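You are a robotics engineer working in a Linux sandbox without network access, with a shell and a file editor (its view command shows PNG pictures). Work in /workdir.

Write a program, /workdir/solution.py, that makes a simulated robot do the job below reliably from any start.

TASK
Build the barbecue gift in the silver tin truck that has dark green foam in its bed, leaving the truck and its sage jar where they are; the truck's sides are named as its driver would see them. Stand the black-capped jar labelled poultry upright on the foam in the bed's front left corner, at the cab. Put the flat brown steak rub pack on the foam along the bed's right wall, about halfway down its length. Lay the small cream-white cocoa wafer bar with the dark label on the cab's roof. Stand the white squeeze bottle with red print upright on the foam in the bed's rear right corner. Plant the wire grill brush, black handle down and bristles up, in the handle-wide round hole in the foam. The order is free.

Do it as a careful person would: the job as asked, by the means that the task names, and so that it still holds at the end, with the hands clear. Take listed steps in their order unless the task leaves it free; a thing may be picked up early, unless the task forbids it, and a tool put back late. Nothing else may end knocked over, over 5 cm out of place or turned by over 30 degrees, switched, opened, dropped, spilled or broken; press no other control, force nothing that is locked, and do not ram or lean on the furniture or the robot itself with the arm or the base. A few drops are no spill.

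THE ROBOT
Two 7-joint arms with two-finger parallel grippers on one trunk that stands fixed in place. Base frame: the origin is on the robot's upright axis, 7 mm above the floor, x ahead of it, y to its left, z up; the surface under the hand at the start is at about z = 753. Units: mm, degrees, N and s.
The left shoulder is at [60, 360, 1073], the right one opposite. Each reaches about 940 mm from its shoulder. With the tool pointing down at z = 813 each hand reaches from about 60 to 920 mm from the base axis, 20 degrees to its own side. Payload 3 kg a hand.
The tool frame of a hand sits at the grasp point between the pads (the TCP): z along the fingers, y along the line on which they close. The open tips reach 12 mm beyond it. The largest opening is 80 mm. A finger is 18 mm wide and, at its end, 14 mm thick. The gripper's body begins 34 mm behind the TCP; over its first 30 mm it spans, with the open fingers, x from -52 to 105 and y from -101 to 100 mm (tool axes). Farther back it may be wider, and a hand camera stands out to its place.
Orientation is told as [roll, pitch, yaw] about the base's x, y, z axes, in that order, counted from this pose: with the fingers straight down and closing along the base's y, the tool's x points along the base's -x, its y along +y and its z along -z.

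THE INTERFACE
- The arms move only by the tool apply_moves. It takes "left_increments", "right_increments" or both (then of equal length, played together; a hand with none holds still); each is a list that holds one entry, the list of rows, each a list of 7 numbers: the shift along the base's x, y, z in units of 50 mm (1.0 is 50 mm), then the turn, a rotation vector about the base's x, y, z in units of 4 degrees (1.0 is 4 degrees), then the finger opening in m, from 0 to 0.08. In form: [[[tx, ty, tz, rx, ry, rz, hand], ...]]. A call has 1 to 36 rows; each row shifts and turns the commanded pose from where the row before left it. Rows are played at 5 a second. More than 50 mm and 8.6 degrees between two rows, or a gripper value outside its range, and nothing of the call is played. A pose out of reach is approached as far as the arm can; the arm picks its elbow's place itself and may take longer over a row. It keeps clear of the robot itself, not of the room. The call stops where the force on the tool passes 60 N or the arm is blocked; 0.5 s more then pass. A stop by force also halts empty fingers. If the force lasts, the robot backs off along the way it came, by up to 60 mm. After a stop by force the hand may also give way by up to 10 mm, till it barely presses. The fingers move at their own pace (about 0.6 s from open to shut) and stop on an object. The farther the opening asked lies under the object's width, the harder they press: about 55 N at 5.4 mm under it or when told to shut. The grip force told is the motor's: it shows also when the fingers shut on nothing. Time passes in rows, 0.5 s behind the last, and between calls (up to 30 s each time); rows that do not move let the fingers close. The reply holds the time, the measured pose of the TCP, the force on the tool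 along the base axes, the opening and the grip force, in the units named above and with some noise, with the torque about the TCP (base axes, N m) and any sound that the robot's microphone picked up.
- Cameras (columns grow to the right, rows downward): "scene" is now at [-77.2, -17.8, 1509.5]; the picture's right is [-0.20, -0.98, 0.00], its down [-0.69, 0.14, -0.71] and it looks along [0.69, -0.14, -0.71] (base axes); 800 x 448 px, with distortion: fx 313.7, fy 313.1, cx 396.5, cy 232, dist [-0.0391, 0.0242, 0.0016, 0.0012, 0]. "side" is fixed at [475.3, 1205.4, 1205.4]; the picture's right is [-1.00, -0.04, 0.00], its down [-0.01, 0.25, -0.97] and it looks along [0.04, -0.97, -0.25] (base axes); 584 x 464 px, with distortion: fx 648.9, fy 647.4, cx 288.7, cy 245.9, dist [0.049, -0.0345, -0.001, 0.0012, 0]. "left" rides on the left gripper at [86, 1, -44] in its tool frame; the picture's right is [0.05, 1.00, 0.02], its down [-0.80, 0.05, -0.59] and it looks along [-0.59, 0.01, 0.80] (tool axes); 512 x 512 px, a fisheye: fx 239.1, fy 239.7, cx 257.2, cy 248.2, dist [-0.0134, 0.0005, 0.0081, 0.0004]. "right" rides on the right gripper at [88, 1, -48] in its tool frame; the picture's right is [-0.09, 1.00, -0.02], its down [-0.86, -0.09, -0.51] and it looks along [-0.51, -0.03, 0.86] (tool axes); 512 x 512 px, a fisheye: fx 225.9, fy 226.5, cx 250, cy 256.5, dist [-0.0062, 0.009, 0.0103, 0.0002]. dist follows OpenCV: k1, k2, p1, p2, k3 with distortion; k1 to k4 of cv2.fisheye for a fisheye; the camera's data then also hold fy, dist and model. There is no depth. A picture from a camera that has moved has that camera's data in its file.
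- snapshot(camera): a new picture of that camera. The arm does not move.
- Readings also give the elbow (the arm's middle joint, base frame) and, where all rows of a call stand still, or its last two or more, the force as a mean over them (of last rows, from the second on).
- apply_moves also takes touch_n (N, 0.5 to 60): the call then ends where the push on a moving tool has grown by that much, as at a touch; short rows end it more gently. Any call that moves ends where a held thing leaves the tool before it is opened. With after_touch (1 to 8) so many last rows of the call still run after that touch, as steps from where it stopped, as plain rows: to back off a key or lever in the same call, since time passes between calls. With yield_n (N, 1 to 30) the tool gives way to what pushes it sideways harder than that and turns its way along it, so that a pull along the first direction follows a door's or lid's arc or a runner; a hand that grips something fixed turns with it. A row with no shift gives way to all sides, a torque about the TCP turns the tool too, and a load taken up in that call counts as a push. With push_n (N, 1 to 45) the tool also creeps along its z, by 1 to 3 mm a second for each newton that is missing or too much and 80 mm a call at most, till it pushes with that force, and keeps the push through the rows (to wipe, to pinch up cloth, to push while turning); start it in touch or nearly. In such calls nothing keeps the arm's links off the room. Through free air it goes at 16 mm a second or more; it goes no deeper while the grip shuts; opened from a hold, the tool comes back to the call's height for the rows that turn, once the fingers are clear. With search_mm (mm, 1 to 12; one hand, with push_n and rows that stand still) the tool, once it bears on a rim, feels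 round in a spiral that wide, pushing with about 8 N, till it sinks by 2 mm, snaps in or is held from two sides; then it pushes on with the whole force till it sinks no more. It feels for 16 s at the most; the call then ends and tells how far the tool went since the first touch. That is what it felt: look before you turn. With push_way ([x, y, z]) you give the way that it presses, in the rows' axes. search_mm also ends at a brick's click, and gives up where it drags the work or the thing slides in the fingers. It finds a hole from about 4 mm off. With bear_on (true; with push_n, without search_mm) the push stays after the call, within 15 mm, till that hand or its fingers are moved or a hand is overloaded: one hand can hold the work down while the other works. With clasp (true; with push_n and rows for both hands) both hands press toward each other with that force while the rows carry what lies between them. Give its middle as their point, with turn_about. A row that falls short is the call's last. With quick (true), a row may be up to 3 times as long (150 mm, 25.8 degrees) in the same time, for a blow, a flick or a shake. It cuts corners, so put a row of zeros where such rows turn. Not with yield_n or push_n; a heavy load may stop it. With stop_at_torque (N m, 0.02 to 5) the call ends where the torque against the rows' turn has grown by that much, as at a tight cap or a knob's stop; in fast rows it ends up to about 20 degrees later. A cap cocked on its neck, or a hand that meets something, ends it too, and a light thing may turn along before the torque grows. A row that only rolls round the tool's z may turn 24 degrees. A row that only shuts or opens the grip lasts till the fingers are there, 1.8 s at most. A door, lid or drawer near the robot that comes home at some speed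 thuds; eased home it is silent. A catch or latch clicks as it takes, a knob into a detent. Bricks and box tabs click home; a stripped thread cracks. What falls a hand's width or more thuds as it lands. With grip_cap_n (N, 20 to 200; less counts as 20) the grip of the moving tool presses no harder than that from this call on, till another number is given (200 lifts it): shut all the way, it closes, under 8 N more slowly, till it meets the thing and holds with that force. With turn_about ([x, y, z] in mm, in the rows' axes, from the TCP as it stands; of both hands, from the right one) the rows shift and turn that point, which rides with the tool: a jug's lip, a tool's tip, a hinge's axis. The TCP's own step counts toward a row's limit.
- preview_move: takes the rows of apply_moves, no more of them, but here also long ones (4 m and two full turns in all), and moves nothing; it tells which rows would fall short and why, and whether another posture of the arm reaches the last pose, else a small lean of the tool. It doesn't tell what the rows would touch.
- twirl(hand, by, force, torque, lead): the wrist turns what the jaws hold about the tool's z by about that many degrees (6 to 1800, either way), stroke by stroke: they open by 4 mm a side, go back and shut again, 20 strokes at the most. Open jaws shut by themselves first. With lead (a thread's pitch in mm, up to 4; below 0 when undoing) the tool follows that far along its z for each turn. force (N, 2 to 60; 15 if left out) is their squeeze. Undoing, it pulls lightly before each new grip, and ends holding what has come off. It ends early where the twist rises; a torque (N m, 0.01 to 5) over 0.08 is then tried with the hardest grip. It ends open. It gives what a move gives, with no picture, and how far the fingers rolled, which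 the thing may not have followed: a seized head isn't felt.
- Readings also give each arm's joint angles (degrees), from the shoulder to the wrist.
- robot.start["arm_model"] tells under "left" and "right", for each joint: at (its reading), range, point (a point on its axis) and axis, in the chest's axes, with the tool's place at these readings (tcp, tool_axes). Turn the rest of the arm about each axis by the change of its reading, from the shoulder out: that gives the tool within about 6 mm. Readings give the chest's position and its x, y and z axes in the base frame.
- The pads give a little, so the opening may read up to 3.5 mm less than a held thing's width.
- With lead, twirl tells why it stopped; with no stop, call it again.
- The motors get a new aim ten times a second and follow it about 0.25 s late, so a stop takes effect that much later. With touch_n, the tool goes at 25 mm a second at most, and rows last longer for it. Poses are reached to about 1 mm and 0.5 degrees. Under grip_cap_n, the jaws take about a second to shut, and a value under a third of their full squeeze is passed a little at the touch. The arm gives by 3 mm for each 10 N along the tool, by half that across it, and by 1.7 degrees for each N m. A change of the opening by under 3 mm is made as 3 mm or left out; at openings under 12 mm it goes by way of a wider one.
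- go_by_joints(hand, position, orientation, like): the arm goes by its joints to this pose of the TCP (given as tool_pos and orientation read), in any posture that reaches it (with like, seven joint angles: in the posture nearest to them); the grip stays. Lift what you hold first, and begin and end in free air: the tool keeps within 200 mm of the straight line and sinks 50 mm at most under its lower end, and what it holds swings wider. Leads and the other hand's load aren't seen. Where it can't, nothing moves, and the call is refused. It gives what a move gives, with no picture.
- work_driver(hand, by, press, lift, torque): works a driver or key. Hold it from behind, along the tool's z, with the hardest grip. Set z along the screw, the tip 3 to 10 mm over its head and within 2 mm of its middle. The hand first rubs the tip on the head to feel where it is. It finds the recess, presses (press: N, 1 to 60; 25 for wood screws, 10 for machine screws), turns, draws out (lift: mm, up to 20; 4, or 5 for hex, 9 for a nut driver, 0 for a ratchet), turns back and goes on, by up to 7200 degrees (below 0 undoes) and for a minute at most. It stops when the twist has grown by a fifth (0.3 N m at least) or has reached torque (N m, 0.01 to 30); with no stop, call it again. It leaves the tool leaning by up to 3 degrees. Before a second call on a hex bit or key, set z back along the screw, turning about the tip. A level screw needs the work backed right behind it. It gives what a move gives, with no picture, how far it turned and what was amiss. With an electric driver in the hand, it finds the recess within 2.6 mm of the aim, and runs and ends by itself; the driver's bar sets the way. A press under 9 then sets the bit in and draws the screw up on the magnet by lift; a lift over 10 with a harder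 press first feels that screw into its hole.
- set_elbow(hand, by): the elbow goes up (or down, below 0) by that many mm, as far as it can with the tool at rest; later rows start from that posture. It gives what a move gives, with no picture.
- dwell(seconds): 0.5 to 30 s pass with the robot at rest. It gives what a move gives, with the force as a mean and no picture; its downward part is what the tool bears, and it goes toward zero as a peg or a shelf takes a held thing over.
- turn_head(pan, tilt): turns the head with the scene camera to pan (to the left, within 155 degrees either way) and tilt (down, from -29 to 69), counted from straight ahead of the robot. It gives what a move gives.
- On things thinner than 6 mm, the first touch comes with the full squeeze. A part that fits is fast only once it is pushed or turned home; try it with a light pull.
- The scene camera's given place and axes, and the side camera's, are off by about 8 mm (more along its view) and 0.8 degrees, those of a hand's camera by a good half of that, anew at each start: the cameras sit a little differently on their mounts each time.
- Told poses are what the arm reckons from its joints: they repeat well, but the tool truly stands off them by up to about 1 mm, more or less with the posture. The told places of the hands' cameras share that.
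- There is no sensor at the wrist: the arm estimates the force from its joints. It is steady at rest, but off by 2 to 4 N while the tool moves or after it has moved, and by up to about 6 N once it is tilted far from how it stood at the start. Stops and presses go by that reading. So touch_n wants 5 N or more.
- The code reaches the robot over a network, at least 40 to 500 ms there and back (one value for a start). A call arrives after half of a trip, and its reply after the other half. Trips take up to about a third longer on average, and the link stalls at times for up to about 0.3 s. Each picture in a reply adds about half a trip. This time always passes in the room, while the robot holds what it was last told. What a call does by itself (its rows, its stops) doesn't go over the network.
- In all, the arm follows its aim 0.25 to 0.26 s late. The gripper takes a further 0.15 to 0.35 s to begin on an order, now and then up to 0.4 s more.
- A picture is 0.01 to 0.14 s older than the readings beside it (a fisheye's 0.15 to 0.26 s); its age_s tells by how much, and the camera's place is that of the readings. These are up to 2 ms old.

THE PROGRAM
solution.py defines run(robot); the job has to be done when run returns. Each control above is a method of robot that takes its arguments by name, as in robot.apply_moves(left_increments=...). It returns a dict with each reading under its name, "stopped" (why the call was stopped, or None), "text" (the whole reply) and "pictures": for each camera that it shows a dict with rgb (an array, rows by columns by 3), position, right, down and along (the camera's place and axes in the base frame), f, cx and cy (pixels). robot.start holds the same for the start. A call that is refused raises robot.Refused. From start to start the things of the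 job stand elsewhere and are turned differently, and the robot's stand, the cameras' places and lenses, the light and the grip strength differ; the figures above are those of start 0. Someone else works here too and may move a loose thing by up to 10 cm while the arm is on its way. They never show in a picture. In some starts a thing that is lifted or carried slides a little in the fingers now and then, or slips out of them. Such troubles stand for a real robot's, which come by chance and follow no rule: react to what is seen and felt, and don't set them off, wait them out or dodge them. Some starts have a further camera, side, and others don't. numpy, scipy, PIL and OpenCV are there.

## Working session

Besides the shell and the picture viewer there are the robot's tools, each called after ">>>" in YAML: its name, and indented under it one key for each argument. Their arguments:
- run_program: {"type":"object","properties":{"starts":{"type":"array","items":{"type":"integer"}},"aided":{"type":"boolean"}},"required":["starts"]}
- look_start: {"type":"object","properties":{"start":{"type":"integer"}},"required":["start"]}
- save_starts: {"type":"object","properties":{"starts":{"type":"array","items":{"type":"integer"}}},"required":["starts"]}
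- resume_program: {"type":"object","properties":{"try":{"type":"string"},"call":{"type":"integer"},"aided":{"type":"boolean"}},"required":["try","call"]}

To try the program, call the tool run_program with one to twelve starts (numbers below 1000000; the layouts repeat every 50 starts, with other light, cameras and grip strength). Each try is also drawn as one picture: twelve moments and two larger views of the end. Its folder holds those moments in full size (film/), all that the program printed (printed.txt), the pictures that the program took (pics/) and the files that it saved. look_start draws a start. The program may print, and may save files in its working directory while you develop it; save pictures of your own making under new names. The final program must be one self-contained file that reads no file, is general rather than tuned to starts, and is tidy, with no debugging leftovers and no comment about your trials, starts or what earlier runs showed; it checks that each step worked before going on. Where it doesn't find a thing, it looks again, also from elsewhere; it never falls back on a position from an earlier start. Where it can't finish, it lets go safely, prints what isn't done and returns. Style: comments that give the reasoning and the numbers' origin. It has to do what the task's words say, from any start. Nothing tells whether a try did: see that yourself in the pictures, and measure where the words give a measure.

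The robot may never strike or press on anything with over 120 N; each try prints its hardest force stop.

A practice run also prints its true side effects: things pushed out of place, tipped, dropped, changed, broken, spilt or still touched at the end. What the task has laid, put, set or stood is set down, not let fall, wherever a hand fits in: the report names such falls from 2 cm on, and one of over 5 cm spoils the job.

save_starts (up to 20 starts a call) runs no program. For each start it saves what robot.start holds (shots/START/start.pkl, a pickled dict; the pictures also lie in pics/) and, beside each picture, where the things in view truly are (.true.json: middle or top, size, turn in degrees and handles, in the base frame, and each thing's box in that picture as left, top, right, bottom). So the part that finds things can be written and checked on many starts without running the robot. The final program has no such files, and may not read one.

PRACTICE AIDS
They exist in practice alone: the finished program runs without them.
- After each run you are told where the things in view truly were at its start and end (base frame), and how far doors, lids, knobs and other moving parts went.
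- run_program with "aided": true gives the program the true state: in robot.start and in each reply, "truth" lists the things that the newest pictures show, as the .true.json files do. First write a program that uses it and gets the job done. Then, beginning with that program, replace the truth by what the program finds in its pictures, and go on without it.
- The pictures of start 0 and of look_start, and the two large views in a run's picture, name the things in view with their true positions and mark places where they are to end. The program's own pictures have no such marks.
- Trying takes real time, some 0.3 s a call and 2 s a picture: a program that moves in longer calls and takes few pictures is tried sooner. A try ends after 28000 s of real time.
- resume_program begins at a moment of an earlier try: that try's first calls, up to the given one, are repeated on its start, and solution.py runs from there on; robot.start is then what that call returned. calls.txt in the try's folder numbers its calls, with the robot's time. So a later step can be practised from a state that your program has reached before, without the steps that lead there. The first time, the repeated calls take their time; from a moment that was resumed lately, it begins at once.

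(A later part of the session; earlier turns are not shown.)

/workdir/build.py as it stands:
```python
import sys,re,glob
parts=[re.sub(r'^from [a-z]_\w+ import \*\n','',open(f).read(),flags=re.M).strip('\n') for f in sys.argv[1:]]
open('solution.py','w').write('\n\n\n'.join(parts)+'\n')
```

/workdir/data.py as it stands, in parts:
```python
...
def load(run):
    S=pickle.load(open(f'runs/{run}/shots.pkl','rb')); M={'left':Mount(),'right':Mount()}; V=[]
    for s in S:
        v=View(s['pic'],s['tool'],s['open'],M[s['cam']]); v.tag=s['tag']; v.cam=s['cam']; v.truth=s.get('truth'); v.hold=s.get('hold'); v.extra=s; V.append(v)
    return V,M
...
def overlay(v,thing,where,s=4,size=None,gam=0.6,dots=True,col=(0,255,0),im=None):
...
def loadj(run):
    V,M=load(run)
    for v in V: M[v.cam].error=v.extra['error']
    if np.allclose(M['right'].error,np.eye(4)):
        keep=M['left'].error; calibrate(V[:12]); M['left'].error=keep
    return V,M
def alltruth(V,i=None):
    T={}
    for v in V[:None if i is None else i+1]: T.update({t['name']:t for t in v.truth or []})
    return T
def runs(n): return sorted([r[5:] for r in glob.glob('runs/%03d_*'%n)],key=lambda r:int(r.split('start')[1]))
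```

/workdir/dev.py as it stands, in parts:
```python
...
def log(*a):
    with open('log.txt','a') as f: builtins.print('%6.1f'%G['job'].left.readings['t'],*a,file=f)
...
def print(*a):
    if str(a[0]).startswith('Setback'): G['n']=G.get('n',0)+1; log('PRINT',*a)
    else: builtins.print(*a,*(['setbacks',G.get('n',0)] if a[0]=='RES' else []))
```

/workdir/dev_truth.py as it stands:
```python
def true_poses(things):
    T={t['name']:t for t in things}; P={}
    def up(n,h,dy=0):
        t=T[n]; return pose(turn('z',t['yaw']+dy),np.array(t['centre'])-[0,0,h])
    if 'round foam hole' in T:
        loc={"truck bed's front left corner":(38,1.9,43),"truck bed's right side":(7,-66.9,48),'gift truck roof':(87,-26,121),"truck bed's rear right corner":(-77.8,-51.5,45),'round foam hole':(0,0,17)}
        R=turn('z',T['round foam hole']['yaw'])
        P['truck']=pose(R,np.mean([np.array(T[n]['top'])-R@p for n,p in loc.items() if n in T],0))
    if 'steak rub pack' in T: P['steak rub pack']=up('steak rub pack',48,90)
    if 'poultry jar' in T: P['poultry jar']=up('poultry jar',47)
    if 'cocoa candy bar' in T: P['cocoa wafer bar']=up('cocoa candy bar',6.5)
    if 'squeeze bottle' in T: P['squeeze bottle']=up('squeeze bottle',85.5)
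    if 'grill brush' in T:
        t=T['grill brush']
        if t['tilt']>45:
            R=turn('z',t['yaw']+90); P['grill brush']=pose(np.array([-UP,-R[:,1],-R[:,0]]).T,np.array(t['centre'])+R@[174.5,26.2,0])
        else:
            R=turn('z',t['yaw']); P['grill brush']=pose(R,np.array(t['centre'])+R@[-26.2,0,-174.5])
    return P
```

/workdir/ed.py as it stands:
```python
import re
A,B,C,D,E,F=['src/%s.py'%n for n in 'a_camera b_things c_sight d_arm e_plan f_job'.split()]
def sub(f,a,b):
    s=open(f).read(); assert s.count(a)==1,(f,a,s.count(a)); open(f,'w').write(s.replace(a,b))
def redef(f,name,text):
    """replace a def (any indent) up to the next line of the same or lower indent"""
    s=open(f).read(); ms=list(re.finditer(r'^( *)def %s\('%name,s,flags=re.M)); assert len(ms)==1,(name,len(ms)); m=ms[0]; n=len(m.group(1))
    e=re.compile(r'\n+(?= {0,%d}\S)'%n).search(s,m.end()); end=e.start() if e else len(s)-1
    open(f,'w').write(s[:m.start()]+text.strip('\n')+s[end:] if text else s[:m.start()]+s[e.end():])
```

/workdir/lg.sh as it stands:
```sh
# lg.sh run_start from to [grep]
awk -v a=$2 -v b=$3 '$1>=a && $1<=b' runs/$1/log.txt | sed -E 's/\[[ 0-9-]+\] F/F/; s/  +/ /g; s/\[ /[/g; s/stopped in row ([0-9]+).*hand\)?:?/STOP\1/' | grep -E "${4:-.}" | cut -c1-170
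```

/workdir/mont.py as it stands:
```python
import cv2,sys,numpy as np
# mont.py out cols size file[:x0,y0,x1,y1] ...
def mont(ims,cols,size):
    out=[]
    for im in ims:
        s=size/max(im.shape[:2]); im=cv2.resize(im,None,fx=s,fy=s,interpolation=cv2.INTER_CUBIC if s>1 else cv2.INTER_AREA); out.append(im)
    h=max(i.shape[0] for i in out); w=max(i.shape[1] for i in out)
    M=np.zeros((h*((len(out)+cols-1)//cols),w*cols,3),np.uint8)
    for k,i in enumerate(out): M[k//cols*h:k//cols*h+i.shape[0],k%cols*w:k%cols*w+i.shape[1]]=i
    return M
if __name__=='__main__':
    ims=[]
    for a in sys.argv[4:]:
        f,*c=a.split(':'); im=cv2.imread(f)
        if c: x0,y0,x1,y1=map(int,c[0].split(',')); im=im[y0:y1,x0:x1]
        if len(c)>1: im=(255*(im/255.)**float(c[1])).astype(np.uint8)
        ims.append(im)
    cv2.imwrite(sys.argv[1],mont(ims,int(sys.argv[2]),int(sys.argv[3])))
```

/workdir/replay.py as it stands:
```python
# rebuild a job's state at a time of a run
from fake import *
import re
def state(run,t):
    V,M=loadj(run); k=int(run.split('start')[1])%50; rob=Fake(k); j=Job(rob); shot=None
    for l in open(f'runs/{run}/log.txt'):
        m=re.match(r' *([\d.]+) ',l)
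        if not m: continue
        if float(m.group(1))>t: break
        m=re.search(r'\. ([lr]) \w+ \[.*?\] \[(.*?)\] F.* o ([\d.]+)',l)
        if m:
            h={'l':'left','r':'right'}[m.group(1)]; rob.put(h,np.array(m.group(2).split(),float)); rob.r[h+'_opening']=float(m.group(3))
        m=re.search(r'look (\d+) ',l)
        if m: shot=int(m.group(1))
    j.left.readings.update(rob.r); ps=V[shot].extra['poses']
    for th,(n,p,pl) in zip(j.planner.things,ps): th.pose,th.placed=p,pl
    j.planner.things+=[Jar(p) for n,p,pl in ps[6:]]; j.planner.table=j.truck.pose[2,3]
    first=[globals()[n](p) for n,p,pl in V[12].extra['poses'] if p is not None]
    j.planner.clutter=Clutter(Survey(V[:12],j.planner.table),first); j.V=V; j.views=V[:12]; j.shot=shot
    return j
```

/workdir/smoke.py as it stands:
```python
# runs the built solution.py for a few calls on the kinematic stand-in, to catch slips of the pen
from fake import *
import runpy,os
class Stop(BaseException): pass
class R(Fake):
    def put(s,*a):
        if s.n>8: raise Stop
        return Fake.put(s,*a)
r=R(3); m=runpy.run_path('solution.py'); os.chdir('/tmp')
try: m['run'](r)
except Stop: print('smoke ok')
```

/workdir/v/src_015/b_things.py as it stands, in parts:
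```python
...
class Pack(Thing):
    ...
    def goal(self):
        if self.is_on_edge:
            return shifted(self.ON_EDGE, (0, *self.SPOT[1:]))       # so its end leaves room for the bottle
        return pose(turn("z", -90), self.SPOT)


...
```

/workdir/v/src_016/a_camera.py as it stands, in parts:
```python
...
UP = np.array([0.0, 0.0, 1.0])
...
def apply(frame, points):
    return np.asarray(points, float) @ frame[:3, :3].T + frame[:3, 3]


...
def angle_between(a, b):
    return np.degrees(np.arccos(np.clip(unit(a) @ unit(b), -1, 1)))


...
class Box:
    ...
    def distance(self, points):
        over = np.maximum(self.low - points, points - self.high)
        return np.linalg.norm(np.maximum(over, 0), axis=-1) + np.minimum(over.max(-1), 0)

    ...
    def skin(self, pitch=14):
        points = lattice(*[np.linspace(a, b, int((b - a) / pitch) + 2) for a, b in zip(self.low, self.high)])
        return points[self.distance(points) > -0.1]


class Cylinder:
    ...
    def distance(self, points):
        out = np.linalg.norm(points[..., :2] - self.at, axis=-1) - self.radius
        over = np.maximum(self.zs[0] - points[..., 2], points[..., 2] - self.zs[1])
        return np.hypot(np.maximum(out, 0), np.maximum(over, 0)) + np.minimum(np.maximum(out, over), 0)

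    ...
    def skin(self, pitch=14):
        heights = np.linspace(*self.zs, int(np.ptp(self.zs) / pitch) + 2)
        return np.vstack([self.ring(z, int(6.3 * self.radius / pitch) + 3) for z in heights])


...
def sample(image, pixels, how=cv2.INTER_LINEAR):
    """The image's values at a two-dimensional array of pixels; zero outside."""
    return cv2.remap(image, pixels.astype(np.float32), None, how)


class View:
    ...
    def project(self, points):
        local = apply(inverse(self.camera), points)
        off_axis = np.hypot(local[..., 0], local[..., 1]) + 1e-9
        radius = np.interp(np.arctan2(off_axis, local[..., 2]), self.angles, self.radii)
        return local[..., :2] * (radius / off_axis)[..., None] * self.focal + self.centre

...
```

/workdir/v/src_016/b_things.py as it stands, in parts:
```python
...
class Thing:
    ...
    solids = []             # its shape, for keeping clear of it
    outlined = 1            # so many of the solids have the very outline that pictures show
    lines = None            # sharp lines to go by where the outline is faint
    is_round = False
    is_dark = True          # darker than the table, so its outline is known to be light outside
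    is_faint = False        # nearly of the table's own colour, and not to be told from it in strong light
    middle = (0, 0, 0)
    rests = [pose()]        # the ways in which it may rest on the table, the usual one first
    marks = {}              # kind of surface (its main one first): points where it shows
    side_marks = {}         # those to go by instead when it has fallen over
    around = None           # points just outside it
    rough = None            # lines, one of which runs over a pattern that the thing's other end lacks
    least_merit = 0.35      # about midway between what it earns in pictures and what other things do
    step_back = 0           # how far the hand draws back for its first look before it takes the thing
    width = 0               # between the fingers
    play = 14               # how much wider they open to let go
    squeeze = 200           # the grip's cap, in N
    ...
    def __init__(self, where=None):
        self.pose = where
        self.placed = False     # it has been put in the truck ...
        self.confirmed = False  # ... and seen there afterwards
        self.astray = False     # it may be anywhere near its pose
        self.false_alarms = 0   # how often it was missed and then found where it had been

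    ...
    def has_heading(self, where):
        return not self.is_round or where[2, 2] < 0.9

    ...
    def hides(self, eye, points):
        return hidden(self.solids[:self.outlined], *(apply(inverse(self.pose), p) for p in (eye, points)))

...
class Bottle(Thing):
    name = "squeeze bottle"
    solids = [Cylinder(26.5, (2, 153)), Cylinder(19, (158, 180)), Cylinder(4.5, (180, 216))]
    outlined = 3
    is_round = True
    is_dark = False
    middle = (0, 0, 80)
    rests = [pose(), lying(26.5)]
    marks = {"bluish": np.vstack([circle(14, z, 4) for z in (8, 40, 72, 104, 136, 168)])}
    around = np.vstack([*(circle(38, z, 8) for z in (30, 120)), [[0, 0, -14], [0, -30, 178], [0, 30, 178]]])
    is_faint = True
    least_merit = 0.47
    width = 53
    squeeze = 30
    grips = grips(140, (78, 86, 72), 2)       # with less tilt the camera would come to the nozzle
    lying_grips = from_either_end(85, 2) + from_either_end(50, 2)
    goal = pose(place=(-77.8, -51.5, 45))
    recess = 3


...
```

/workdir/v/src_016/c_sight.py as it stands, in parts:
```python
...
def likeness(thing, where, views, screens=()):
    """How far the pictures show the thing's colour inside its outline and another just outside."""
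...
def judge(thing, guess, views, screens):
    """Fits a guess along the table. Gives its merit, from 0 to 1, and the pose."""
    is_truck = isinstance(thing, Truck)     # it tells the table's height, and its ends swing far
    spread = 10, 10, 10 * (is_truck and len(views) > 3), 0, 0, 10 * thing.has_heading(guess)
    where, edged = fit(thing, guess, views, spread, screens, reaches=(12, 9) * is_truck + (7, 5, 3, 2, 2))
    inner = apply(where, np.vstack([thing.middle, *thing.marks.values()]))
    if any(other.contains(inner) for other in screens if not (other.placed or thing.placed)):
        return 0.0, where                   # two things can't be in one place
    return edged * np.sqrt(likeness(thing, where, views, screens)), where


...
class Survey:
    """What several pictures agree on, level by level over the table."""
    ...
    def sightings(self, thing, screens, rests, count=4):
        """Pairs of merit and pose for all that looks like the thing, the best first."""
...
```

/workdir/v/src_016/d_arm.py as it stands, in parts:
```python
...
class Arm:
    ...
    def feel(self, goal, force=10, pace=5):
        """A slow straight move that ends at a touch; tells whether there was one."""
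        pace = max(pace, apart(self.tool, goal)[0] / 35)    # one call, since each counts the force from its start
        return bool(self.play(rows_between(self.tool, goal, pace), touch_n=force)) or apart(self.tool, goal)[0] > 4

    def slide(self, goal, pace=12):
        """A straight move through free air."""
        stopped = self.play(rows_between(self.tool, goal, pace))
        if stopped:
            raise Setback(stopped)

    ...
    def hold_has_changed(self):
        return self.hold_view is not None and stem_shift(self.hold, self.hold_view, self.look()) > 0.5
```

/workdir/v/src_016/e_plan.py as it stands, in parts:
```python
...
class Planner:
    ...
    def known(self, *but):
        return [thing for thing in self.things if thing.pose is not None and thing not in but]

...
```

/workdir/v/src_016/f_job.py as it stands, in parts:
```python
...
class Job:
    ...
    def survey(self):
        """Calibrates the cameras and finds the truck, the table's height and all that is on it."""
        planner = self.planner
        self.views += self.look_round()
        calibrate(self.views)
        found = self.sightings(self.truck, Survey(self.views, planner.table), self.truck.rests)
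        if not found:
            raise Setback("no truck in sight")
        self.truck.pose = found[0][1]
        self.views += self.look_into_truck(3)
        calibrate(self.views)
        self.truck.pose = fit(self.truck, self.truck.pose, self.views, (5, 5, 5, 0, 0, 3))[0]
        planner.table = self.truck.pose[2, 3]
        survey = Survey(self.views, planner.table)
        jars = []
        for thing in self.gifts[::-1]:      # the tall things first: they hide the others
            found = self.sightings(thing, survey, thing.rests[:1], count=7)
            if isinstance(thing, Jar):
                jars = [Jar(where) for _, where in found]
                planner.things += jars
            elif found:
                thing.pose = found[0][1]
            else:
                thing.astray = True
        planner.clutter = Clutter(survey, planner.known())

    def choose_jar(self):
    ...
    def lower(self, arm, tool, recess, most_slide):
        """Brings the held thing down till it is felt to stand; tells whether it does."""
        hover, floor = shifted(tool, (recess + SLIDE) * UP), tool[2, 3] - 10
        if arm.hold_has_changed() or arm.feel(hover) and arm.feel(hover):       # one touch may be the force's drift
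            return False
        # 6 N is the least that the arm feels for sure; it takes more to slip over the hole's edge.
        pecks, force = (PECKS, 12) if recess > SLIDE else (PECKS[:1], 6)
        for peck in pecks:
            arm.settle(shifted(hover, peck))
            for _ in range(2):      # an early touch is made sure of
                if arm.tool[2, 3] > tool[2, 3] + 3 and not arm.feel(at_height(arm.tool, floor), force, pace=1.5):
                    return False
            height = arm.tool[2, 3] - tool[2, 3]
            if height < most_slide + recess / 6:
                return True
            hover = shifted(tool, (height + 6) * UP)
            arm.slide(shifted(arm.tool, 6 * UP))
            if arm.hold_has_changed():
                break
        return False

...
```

```bash
cd /workdir && cat show.py; sh lg.sh 017_start6 337 415 'look|sight|slide|feel' | cut -c1-150 | tail -12; python3 show.py 17_7 4 330 24 27 28 29 30 57 58 61 && cp v/a.png v/b.png
```

```text
import sys,pickle,cv2,numpy as np,glob
from mont import mont
# show.py run[_startN] cols size pattern...
a=sys.argv[1].split('_'); R=glob.glob(f'runs/{int(a[0]):03d}_'+('start'+a[1] if len(a)>1 else '*'))[0]; S=pickle.load(open(R+'/shots.pkl','rb'))
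ims=[]
for i,s in enumerate(S):
    if any(p==str(i) or (not p.isdigit() and p in s['tag']) for p in sys.argv[4:]):
        im=(255*(s['pic']['rgb'][:,:,::-1]/255.)**0.7).astype(np.uint8).copy(); cv2.putText(im,f"{i} {s['tag']}",(5,505),0,0.7,(0,255,0),2); ims.append(im)
cv2.imwrite('v/a.png',mont(ims,int(sys.argv[2]),int(sys.argv[3])))
 344.0 . l feel [582.4 -138.2 938.1] F [0. 2.2 -0.9] o 75.5 0.0 
 353.6 look 27 search_near steak rub pack
 365.0 look 28 search_near steak rub pack
 371.2 look 29 search_near steak rub pack
 371.2 sightings steak rub pack 3 [(0.74, [590.0, -93.0, 763.0]), (0.28, [550.0, -83.0, 777.0]), (0.27, [584.0, -94.0, 777.0]), (0.25, [565.0, -81.0, 
 402.3 look 30 pick_up steak rub pack
 405.9 look 31 pick_up steak rub pack
 408.2 . l slide [530.7 16.7 831.7] F [-1.8 2. 0.4] o 61.5 0.0 
 411.4 . l feel [538.1 5.7 781.9] F [-0.8 2.4 2. ] o 61.5 0.0 STOP12 
 414.5 . l slide [530.2 17.8 830.8] F [1.1 -0.3 -2.2] o 61.5 0.1 
```

View /workdir/v/b.png

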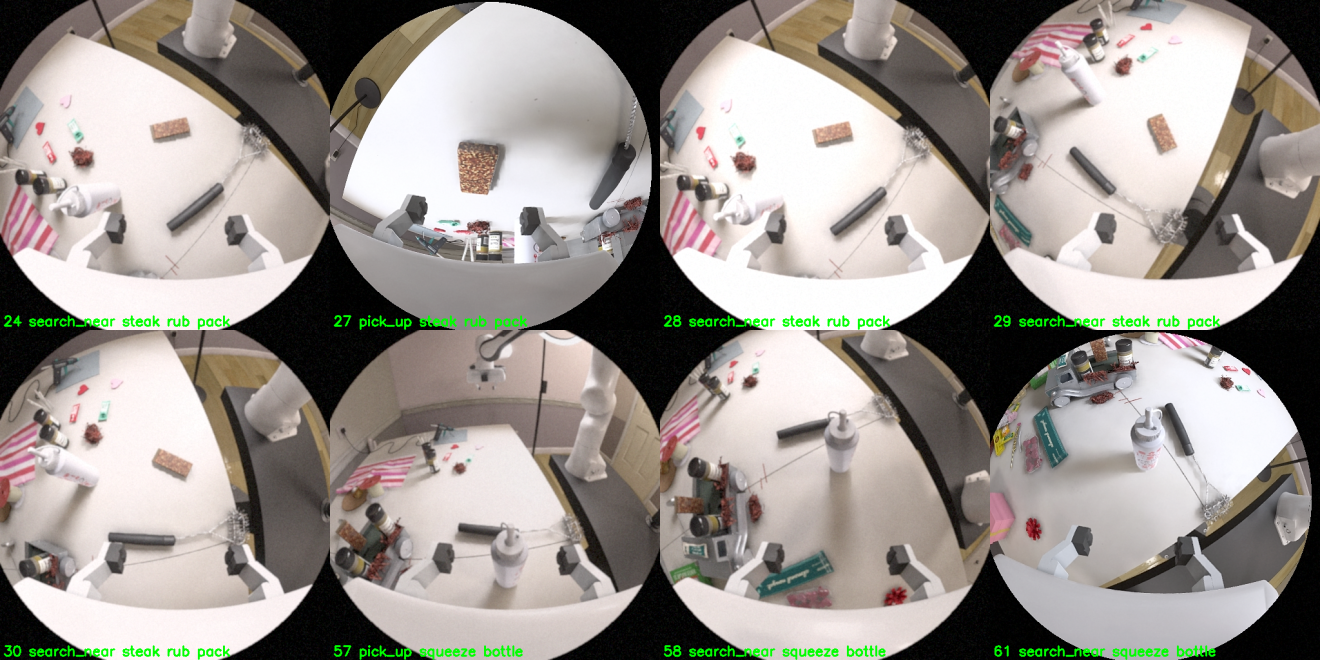

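```bash
cd /workdir && cat > t45.py <<'E'
from replay import *
V,M=loadj('017_start7')
for i in (24,25,26,28,29,30,57,58,59,60,27,61,62,63):
    v=V[i]; w=v.white; px=cv2.blur(v.rgb,(3,3))[v.open_sight>.5][::7].astype(float); l=px[px.sum(1)>=np.percentile(px.sum(1),45)]
    o=[]
    for lo,hi in((120,160),(160,200),(200,225),(225,240),(240,248)):
        q=px[(px.max(1)>=lo)&(px.max(1)<hi)]; o.append((len(q),*(-np.diff(np.log(np.median(q,0)))*100).round().astype(int).tolist()) if len(q) else None)
    print(i,v.cam[0],w,(l.max(1)<248).sum(),(-np.diff(np.log(w))*100).round(),o)
E
python3 t45.py
```

```text
24 l [212. 197. 191.] 10040 [7. 3.] [(3366, 12, 7), (3070, 10, 4), (3115, 8, 3), (1963, 7, 2), (1587, 6, 1)]
25 l [207.  192.5 187. ] 13952 [7. 3.] [(3847, 12, 5), (4038, 8, 4), (2972, 6, 3), (3625, 5, 1), (1267, 5, 0)]
26 l [208. 193. 186.] 9539 [7. 4.] [(3234, 12, 6), (3075, 10, 4), (2966, 8, 3), (1629, 7, 3), (1205, 6, 2)]
28 l [219. 201. 194.] 6096 [9. 4.] [(3393, 16, 15), (2640, 12, 5), (1802, 8, 4), (1736, 8, 3), (891, 7, 3)]
29 l [208. 191. 184.] 8391 [9. 4.] [(3932, 14, 8), (2963, 10, 4), (2543, 8, 3), (1522, 7, 3), (865, 6, 3)]
30 l [209. 193. 187.] 9364 [8. 3.] [(3228, 13, 6), (2879, 10, 4), (3059, 8, 4), (1610, 7, 3), (1156, 6, 2)]
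57 l [186. 166. 160.] 13996 [11.  4.] [(4945, 14, 8), (3426, 12, 4), (2563, 8, 3), (3113, 5, 0), (15, 3, 0)]
58 l [171. 155. 149.] 11520 [10.  4.] [(6448, 11, 8), (3706, 10, 4), (2271, 7, 3), (655, 6, 3), (478, 6, 2)]
59 l [189. 173. 166.] 13972 [9. 4.] [(7080, 13, 9), (4499, 9, 5), (1841, 7, 3), (2144, 6, 1), (1608, 5, 0)]
60 l [205. 189. 182.] 13917 [8. 4.] [(6392, 13, 9), (3535, 9, 5), (3147, 8, 3), (2681, 6, 1), (1905, 6, 0)]
27 r [216. 213. 217.] 6687 [ 1. -2.] [(2981, 5, 2), (3223, 3, -1), (2758, 1, -1), (1429, 0, -2), (1104, 0, -4)]
61 r [189. 184. 187.] 8676 [ 3. -2.] [(4061, 7, 2), (4100, 4, 0), (2168, 2, -2), (926, 1, -3), (590, 0, -4)]
62 r [214. 209. 214.] 9089 [ 2. -2.] [(3906, 7, 5), (3108, 3, -1), (2483, 2, -2), (2052, 1, -3), (1496, 0, -4)]
63 r [209. 207. 212.] 11803 [ 1. -2.] [(4515, 7, 3), (2181, 2, -2), (2242, 1, -3), (2216, 0, -4), (2331, -1, -5)]
```

```bash
cd /workdir && cat > t45.py <<'E'
from replay import *
j=state('017_start7',453.4); V=j.V; p=j.planner; t=j.gifts[1]; vs=V[28:31]; sc=p.known(t); ims=[]
for m,w in Survey(vs,p.table,t.place,260).sightings(t,sc,t.rests):
    P=apply(w,t.skin()); vis=[(sample(v.open_sight,v.project(P)[None])[0]*np.prod([~s.hides(v.eye,P) for s in sc],0)).mean() for v in vs]
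    print(round(m,2),apply(w,t.middle).round(),round(likeness(t,w,vs,sc),2),np.round(vis,2),min(s.distance(P).min() for s in sc).round())
    ims+=[overlay(v,t,w,s=220) for v in vs[:2]]
for i,k in((27,1),(57,3)):
    t=j.gifts[k]; w0=V[i].extra['poses'][k+1][1]; sc=[globals()[n](q) for n,q,pl in V[i].extra['poses'] if q is not None and n!=type(t).__name__]; tw=true_poses(list(alltruth(V,i).values()))[t.name]
    m,w=judge(t,w0,V[i:i+1],sc); print(t.name,m,likeness(t,w,V[i:i+1],sc),apply(w,t.middle).round(1),apply(w0,t.middle).round(1),apply(tw,t.middle).round(1)); ims+=[overlay(V[i],t,w0,s=220),overlay(V[i],t,w,s=220)]
for a in (58,61):
    m,w=judge(t,tw,V[a:a+3],sc); print(m,likeness(t,w,V[a:a+3],sc)); ims+=[overlay(V[a],t,w,s=220)]
cv2.imwrite('v/a.png',mont(ims,6,220))
E
python3 t45.py
```

```text
0.59 [ 397. -226.  764.] 0.79 [1. 1. 1.] 104.0
0.49 [ 632. -187.  778.] 0.58 [0.15 0.7  0.69] -9.0
steak rub pack 0.5475456074568508 0.9571405552496124 [ 392.9 -224.4  764.5] [ 396.7 -225.8  764.5] [ 396. -227.  765.]
squeeze bottle 0.260663797101145 0.6333307550938182 [475.   59.  838.5] [476.   62.  838.5] [462.   67.  839.5]
0.43394138836408214 1.0
0.4596290995173846 1.0
```

View /workdir/v/a.png

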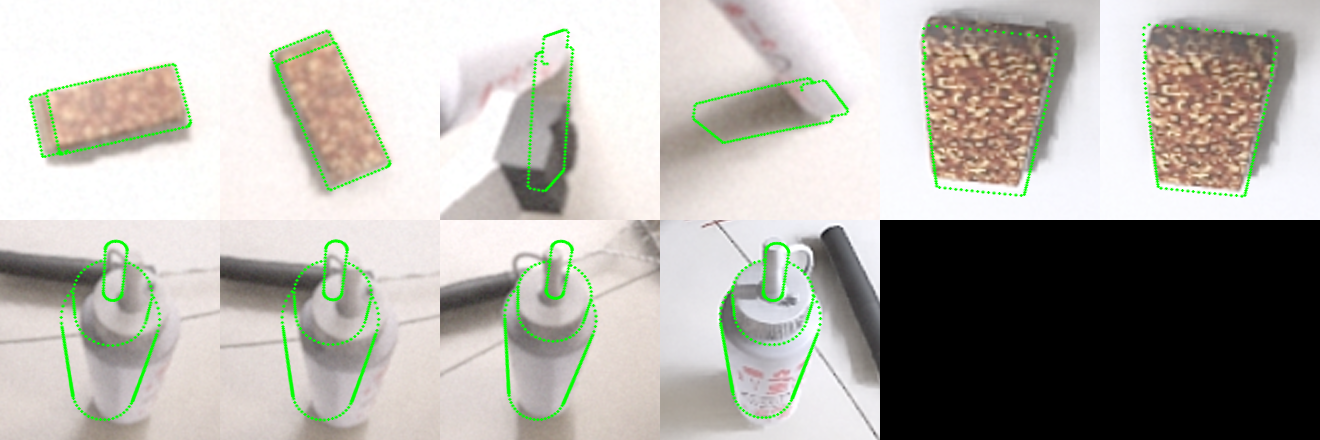

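```bash
cd /workdir && cat > t46.py <<'E'
import pickle,glob,itertools
for r in sorted(glob.glob('runs/01[3-7]_*/shots.pkl')):
    S=pickle.load(open(r,'rb')); o={}
    for i,s in enumerate(S):
        for t in s['truth'] or []:
            if t['name'] in('squeeze bottle','poultry jar') and s.get('held')!=t['name']: o.setdefault(t['name'][:3],[]).append((t['tilt'],'T' if t['centre'][0]>720 else ''))
    if o: print(r[5:-10],{k:[f'{a}{b}' for (a,b),_ in itertools.groupby(v)] for k,v in o.items()})
E
python3 t46.py | tr -d "'"; python3 show.py 17_6 3 400 30 31 32
```

```text
013_start0 {pou: [0, 0T], squ: [0]}
013_start1 {pou: [0], squ: [0]}
013_start2 {pou: [0], squ: [0]}
013_start5 {pou: [0], squ: [0]}
013_start53 {pou: [0, 0T], squ: [0, 2T]}
013_start54 {pou: [0], squ: [0]}
014_start0 {pou: [0, 0T], squ: [0, 2T]}
014_start1 {pou: [0, 0T], squ: [0, 91]}
014_start18 {pou: [0, 0T], squ: [0, 2T]}
014_start2 {pou: [0, 0T], squ: [0, 5T, 3T, 2T]}
014_start5 {pou: [0, 0T], squ: [0, 2T]}
014_start54 {pou: [0, 0T], squ: [0, 2T]}
015_start3 {pou: [0, 90], squ: [0, 26, 90]}
015_start6 {pou: [0, 90], squ: [0, 91, 0, 2T]}
015_start7 {pou: [0, 90, 0, 0T], squ: [0, 91]}
015_start9 {pou: [0, 90], squ: [0, 90]}
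016_start3 {pou: [0], squ: [0]}
016_start6 {pou: [0], squ: [0]}
016_start7 {pou: [0], squ: [0]}
016_start9 {pou: [0], squ: [0]}
017_start3 {pou: [0, 90, 0, 0T], squ: [0, 91, 0, 2T]}
017_start6 {pou: [0, 90, 0, 2T], squ: [0, 91, 0, 2T]}
017_start7 {pou: [0, 90, 0, 0T], squ: [0, 91, 3, 2T]}
017_start9 {pou: [0, 90, 0, 0T], squ: [0, 90, 0, 2T]}
```

View /workdir/v/a.png

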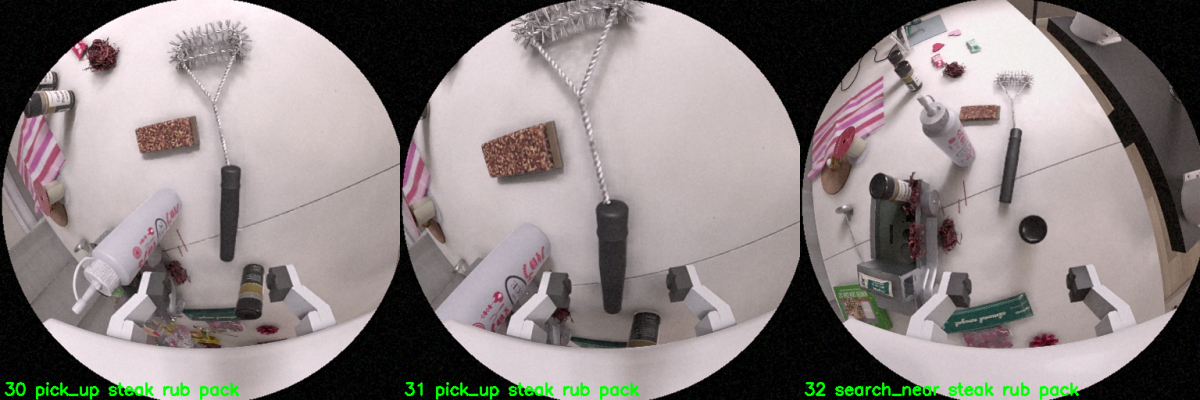

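```bash
cd /workdir && python3 - <<'E'
from ed import *
sub(C,'''    spread = 10, 10, 10 * (is_truck and len(views) > 3), 0, 0, 10 * thing.has_heading(guess)
''','''    lean = thing.lean * (guess[2, 2] > 0.9)
    spread = 10, 10, 10 * (is_truck and len(views) > 3), lean, lean, 10 * thing.has_heading(guess)
''')
sub(B,'''    marks = {}              #''','''    lean = 0                # by about so many degrees it may stand off the upright
    marks = {}              #''')
E
cat > t46.py <<'E'
from data import *
for r in ['013_start53']+runs(14)+runs(15)+runs(17):
    V,M=loadj(r); I=[i for i,v in enumerate(V[:-1]) if v.tag=='pick_up squeeze bottle'==V[i+1].tag and V[i].extra['poses'][4][1][2,2]>.9]
    for i in I:
        T=alltruth(V,i); tw=true_poses(list(T.values()))['squeeze bottle']; w0=V[i].extra['poses'][4][1]; sc=[globals()[n](q) for n,q,pl in V[i].extra['poses'] if q is not None and n!='Bottle']; o=[]
        for l in (0,0.3,1.5):
            b=Bottle(); b.lean=l; m,w=judge(b,w0,V[i:i+2],sc); m,w=judge(b,w,V[i:i+2],sc); o.append('%.2f t%.1f e%.1f'%(m,angle_between(w[:3,2],UP),np.linalg.norm((apply(w,[0,0,140])-apply(tw,[0,0,140]))[:2])))
        print(r,i,T['squeeze bottle']['tilt'],o)
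E
python3 t46.py
```

```text
013_start53 41 0 ['0.70 t0.0 e0.6', '0.67 t0.2 e0.6', '0.69 t0.1 e0.6']
014_start0 28 0 ['0.63 t0.0 e1.0', '0.70 t0.9 e1.1', '0.71 t1.1 e1.1']
014_start2 28 0 ['0.64 t0.0 e0.6', '0.68 t1.0 e0.9', '0.73 t1.8 e1.6']
014_start5 33 0 ['0.56 t0.0 e1.2', '0.56 t0.3 e1.3', '0.55 t0.3 e1.3']
014_start18 30 0 ['0.51 t0.0 e1.4', '0.51 t0.1 e1.4', '0.60 t1.6 e2.3']
014_start54 30 0 ['0.62 t0.0 e1.1', '0.62 t0.2 e1.2', '0.62 t0.2 e1.2']
015_start6 133 0 ['0.70 t0.0 e0.4', '0.71 t0.7 e1.2', '0.72 t0.8 e1.1']
015_start6 144 0 ['0.62 t0.0 e1.7', '0.67 t0.7 e1.1', '0.67 t0.7 e1.1']
015_start7 56 0 ['0.62 t0.0 e0.7', '0.61 t0.3 e0.8', '0.61 t0.3 e0.8']
015_start7 61 91 ['0.26 t0.0 e229.2', '0.00 t0.4 e229.0', '0.00 t1.5 e227.8']
017_start3 40 0 ['0.69 t0.0 e1.8', '0.65 t0.5 e0.6', '0.65 t0.5 e0.6']
017_start3 47 0 ['0.63 t0.0 e2.0', '0.63 t0.7 e0.6', '0.64 t0.7 e0.6']
017_start6 64 0 ['0.68 t0.0 e0.8', '0.69 t0.3 e0.8', '0.68 t0.3 e0.8']
017_start6 71 0 ['0.68 t0.0 e0.9', '0.69 t0.7 e0.8', '0.68 t0.8 e0.8']
017_start7 50 0 ['0.59 t0.0 e0.5', '0.65 t0.5 e1.1', '0.65 t0.5 e1.1']
017_start7 64 3 ['0.42 t0.0 e5.0', '0.58 t2.9 e3.0', '0.62 t3.2 e3.1']
017_start9 46 0 ['0.71 t0.0 e0.4', '0.72 t0.1 e0.5', '0.72 t0.1 e0.5']
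017_start9 55 0 ['0.63 t0.0 e1.7', '0.63 t0.6 e0.6', '0.63 t0.6 e0.6']
```

```bash
cd /workdir && grep -n "lean\b" src/*.py; python3 - <<'E'
from ed import *
sub(C,"lean = thing.lean * (guess[2, 2] > 0.9)","lean = thing.lean if thing.handled and guess[2, 2] > 0.9 else 0")
sub(B,"    lean = 0                # by about so many degrees it may stand off the upright\n","    lean = 0                # how freely a fit may tilt it, once it has been handled\n")
sub(B,"        self.placed = False     #","        self.handled = False\n        self.placed = False     #")
sub(B,"    is_faint = True\n","    is_faint = True\n    lean = 0.4                  # it may come to rest 3 degrees off the upright\n")
sub(F,'''        thing.astray = True
        arm.feel(tool)
''','''        thing.astray = thing.handled = True
        arm.is_held_up(tool)
''')
sub(F,'''        if arm.hold_has_changed() or arm.feel(hover) and arm.feel(hover):       # one touch may be the force's drift
''','''        if arm.hold_has_changed() or arm.is_held_up(hover):
''')
sub(D,'''    def slide(self, goal, pace=12):''','''    def is_held_up(self, goal):
        """Feels its way to the goal. It takes two touches to stop it, since one may be the force's drift."""
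        return self.feel(goal) and self.feel(goal)

    def slide(self, goal, pace=12):''')
for f in (D,F): 
    s=open(f).read().replace('is_held_up','feel_twice'); open(f,'w').write(s)
sub(C,'''    inner = apply(where, np.vstack([thing.middle, *thing.marks.values()]))
''','''    inner = apply(where, np.vstack([thing.middle, (0, 0, 8), *thing.marks.values()]))
''')
sub(F,'''            if found:
                return found
        return []
''','''            if found:       # of two that look nearly alike, the nearer is the likelier
                return sorted(found, key=lambda entry: np.linalg.norm(apply(entry[1], thing.middle) - place) / 2000
                              - entry[0])
        return []
''')
E
python3 build.py src/[a-f]_*.py dev_truth.py dev.py; python3 smoke.py
```

```text
src/b_things.py:55:    lean = 0                # by about so many degrees it may stand off the upright
src/c_sight.py:105:    lean = thing.lean * (guess[2, 2] > 0.9)
src/c_sight.py:106:    spread = 10, 10, 10 * (is_truck and len(views) > 3), lean, lean, 10 * thing.has_heading(guess)
smoke ok
```

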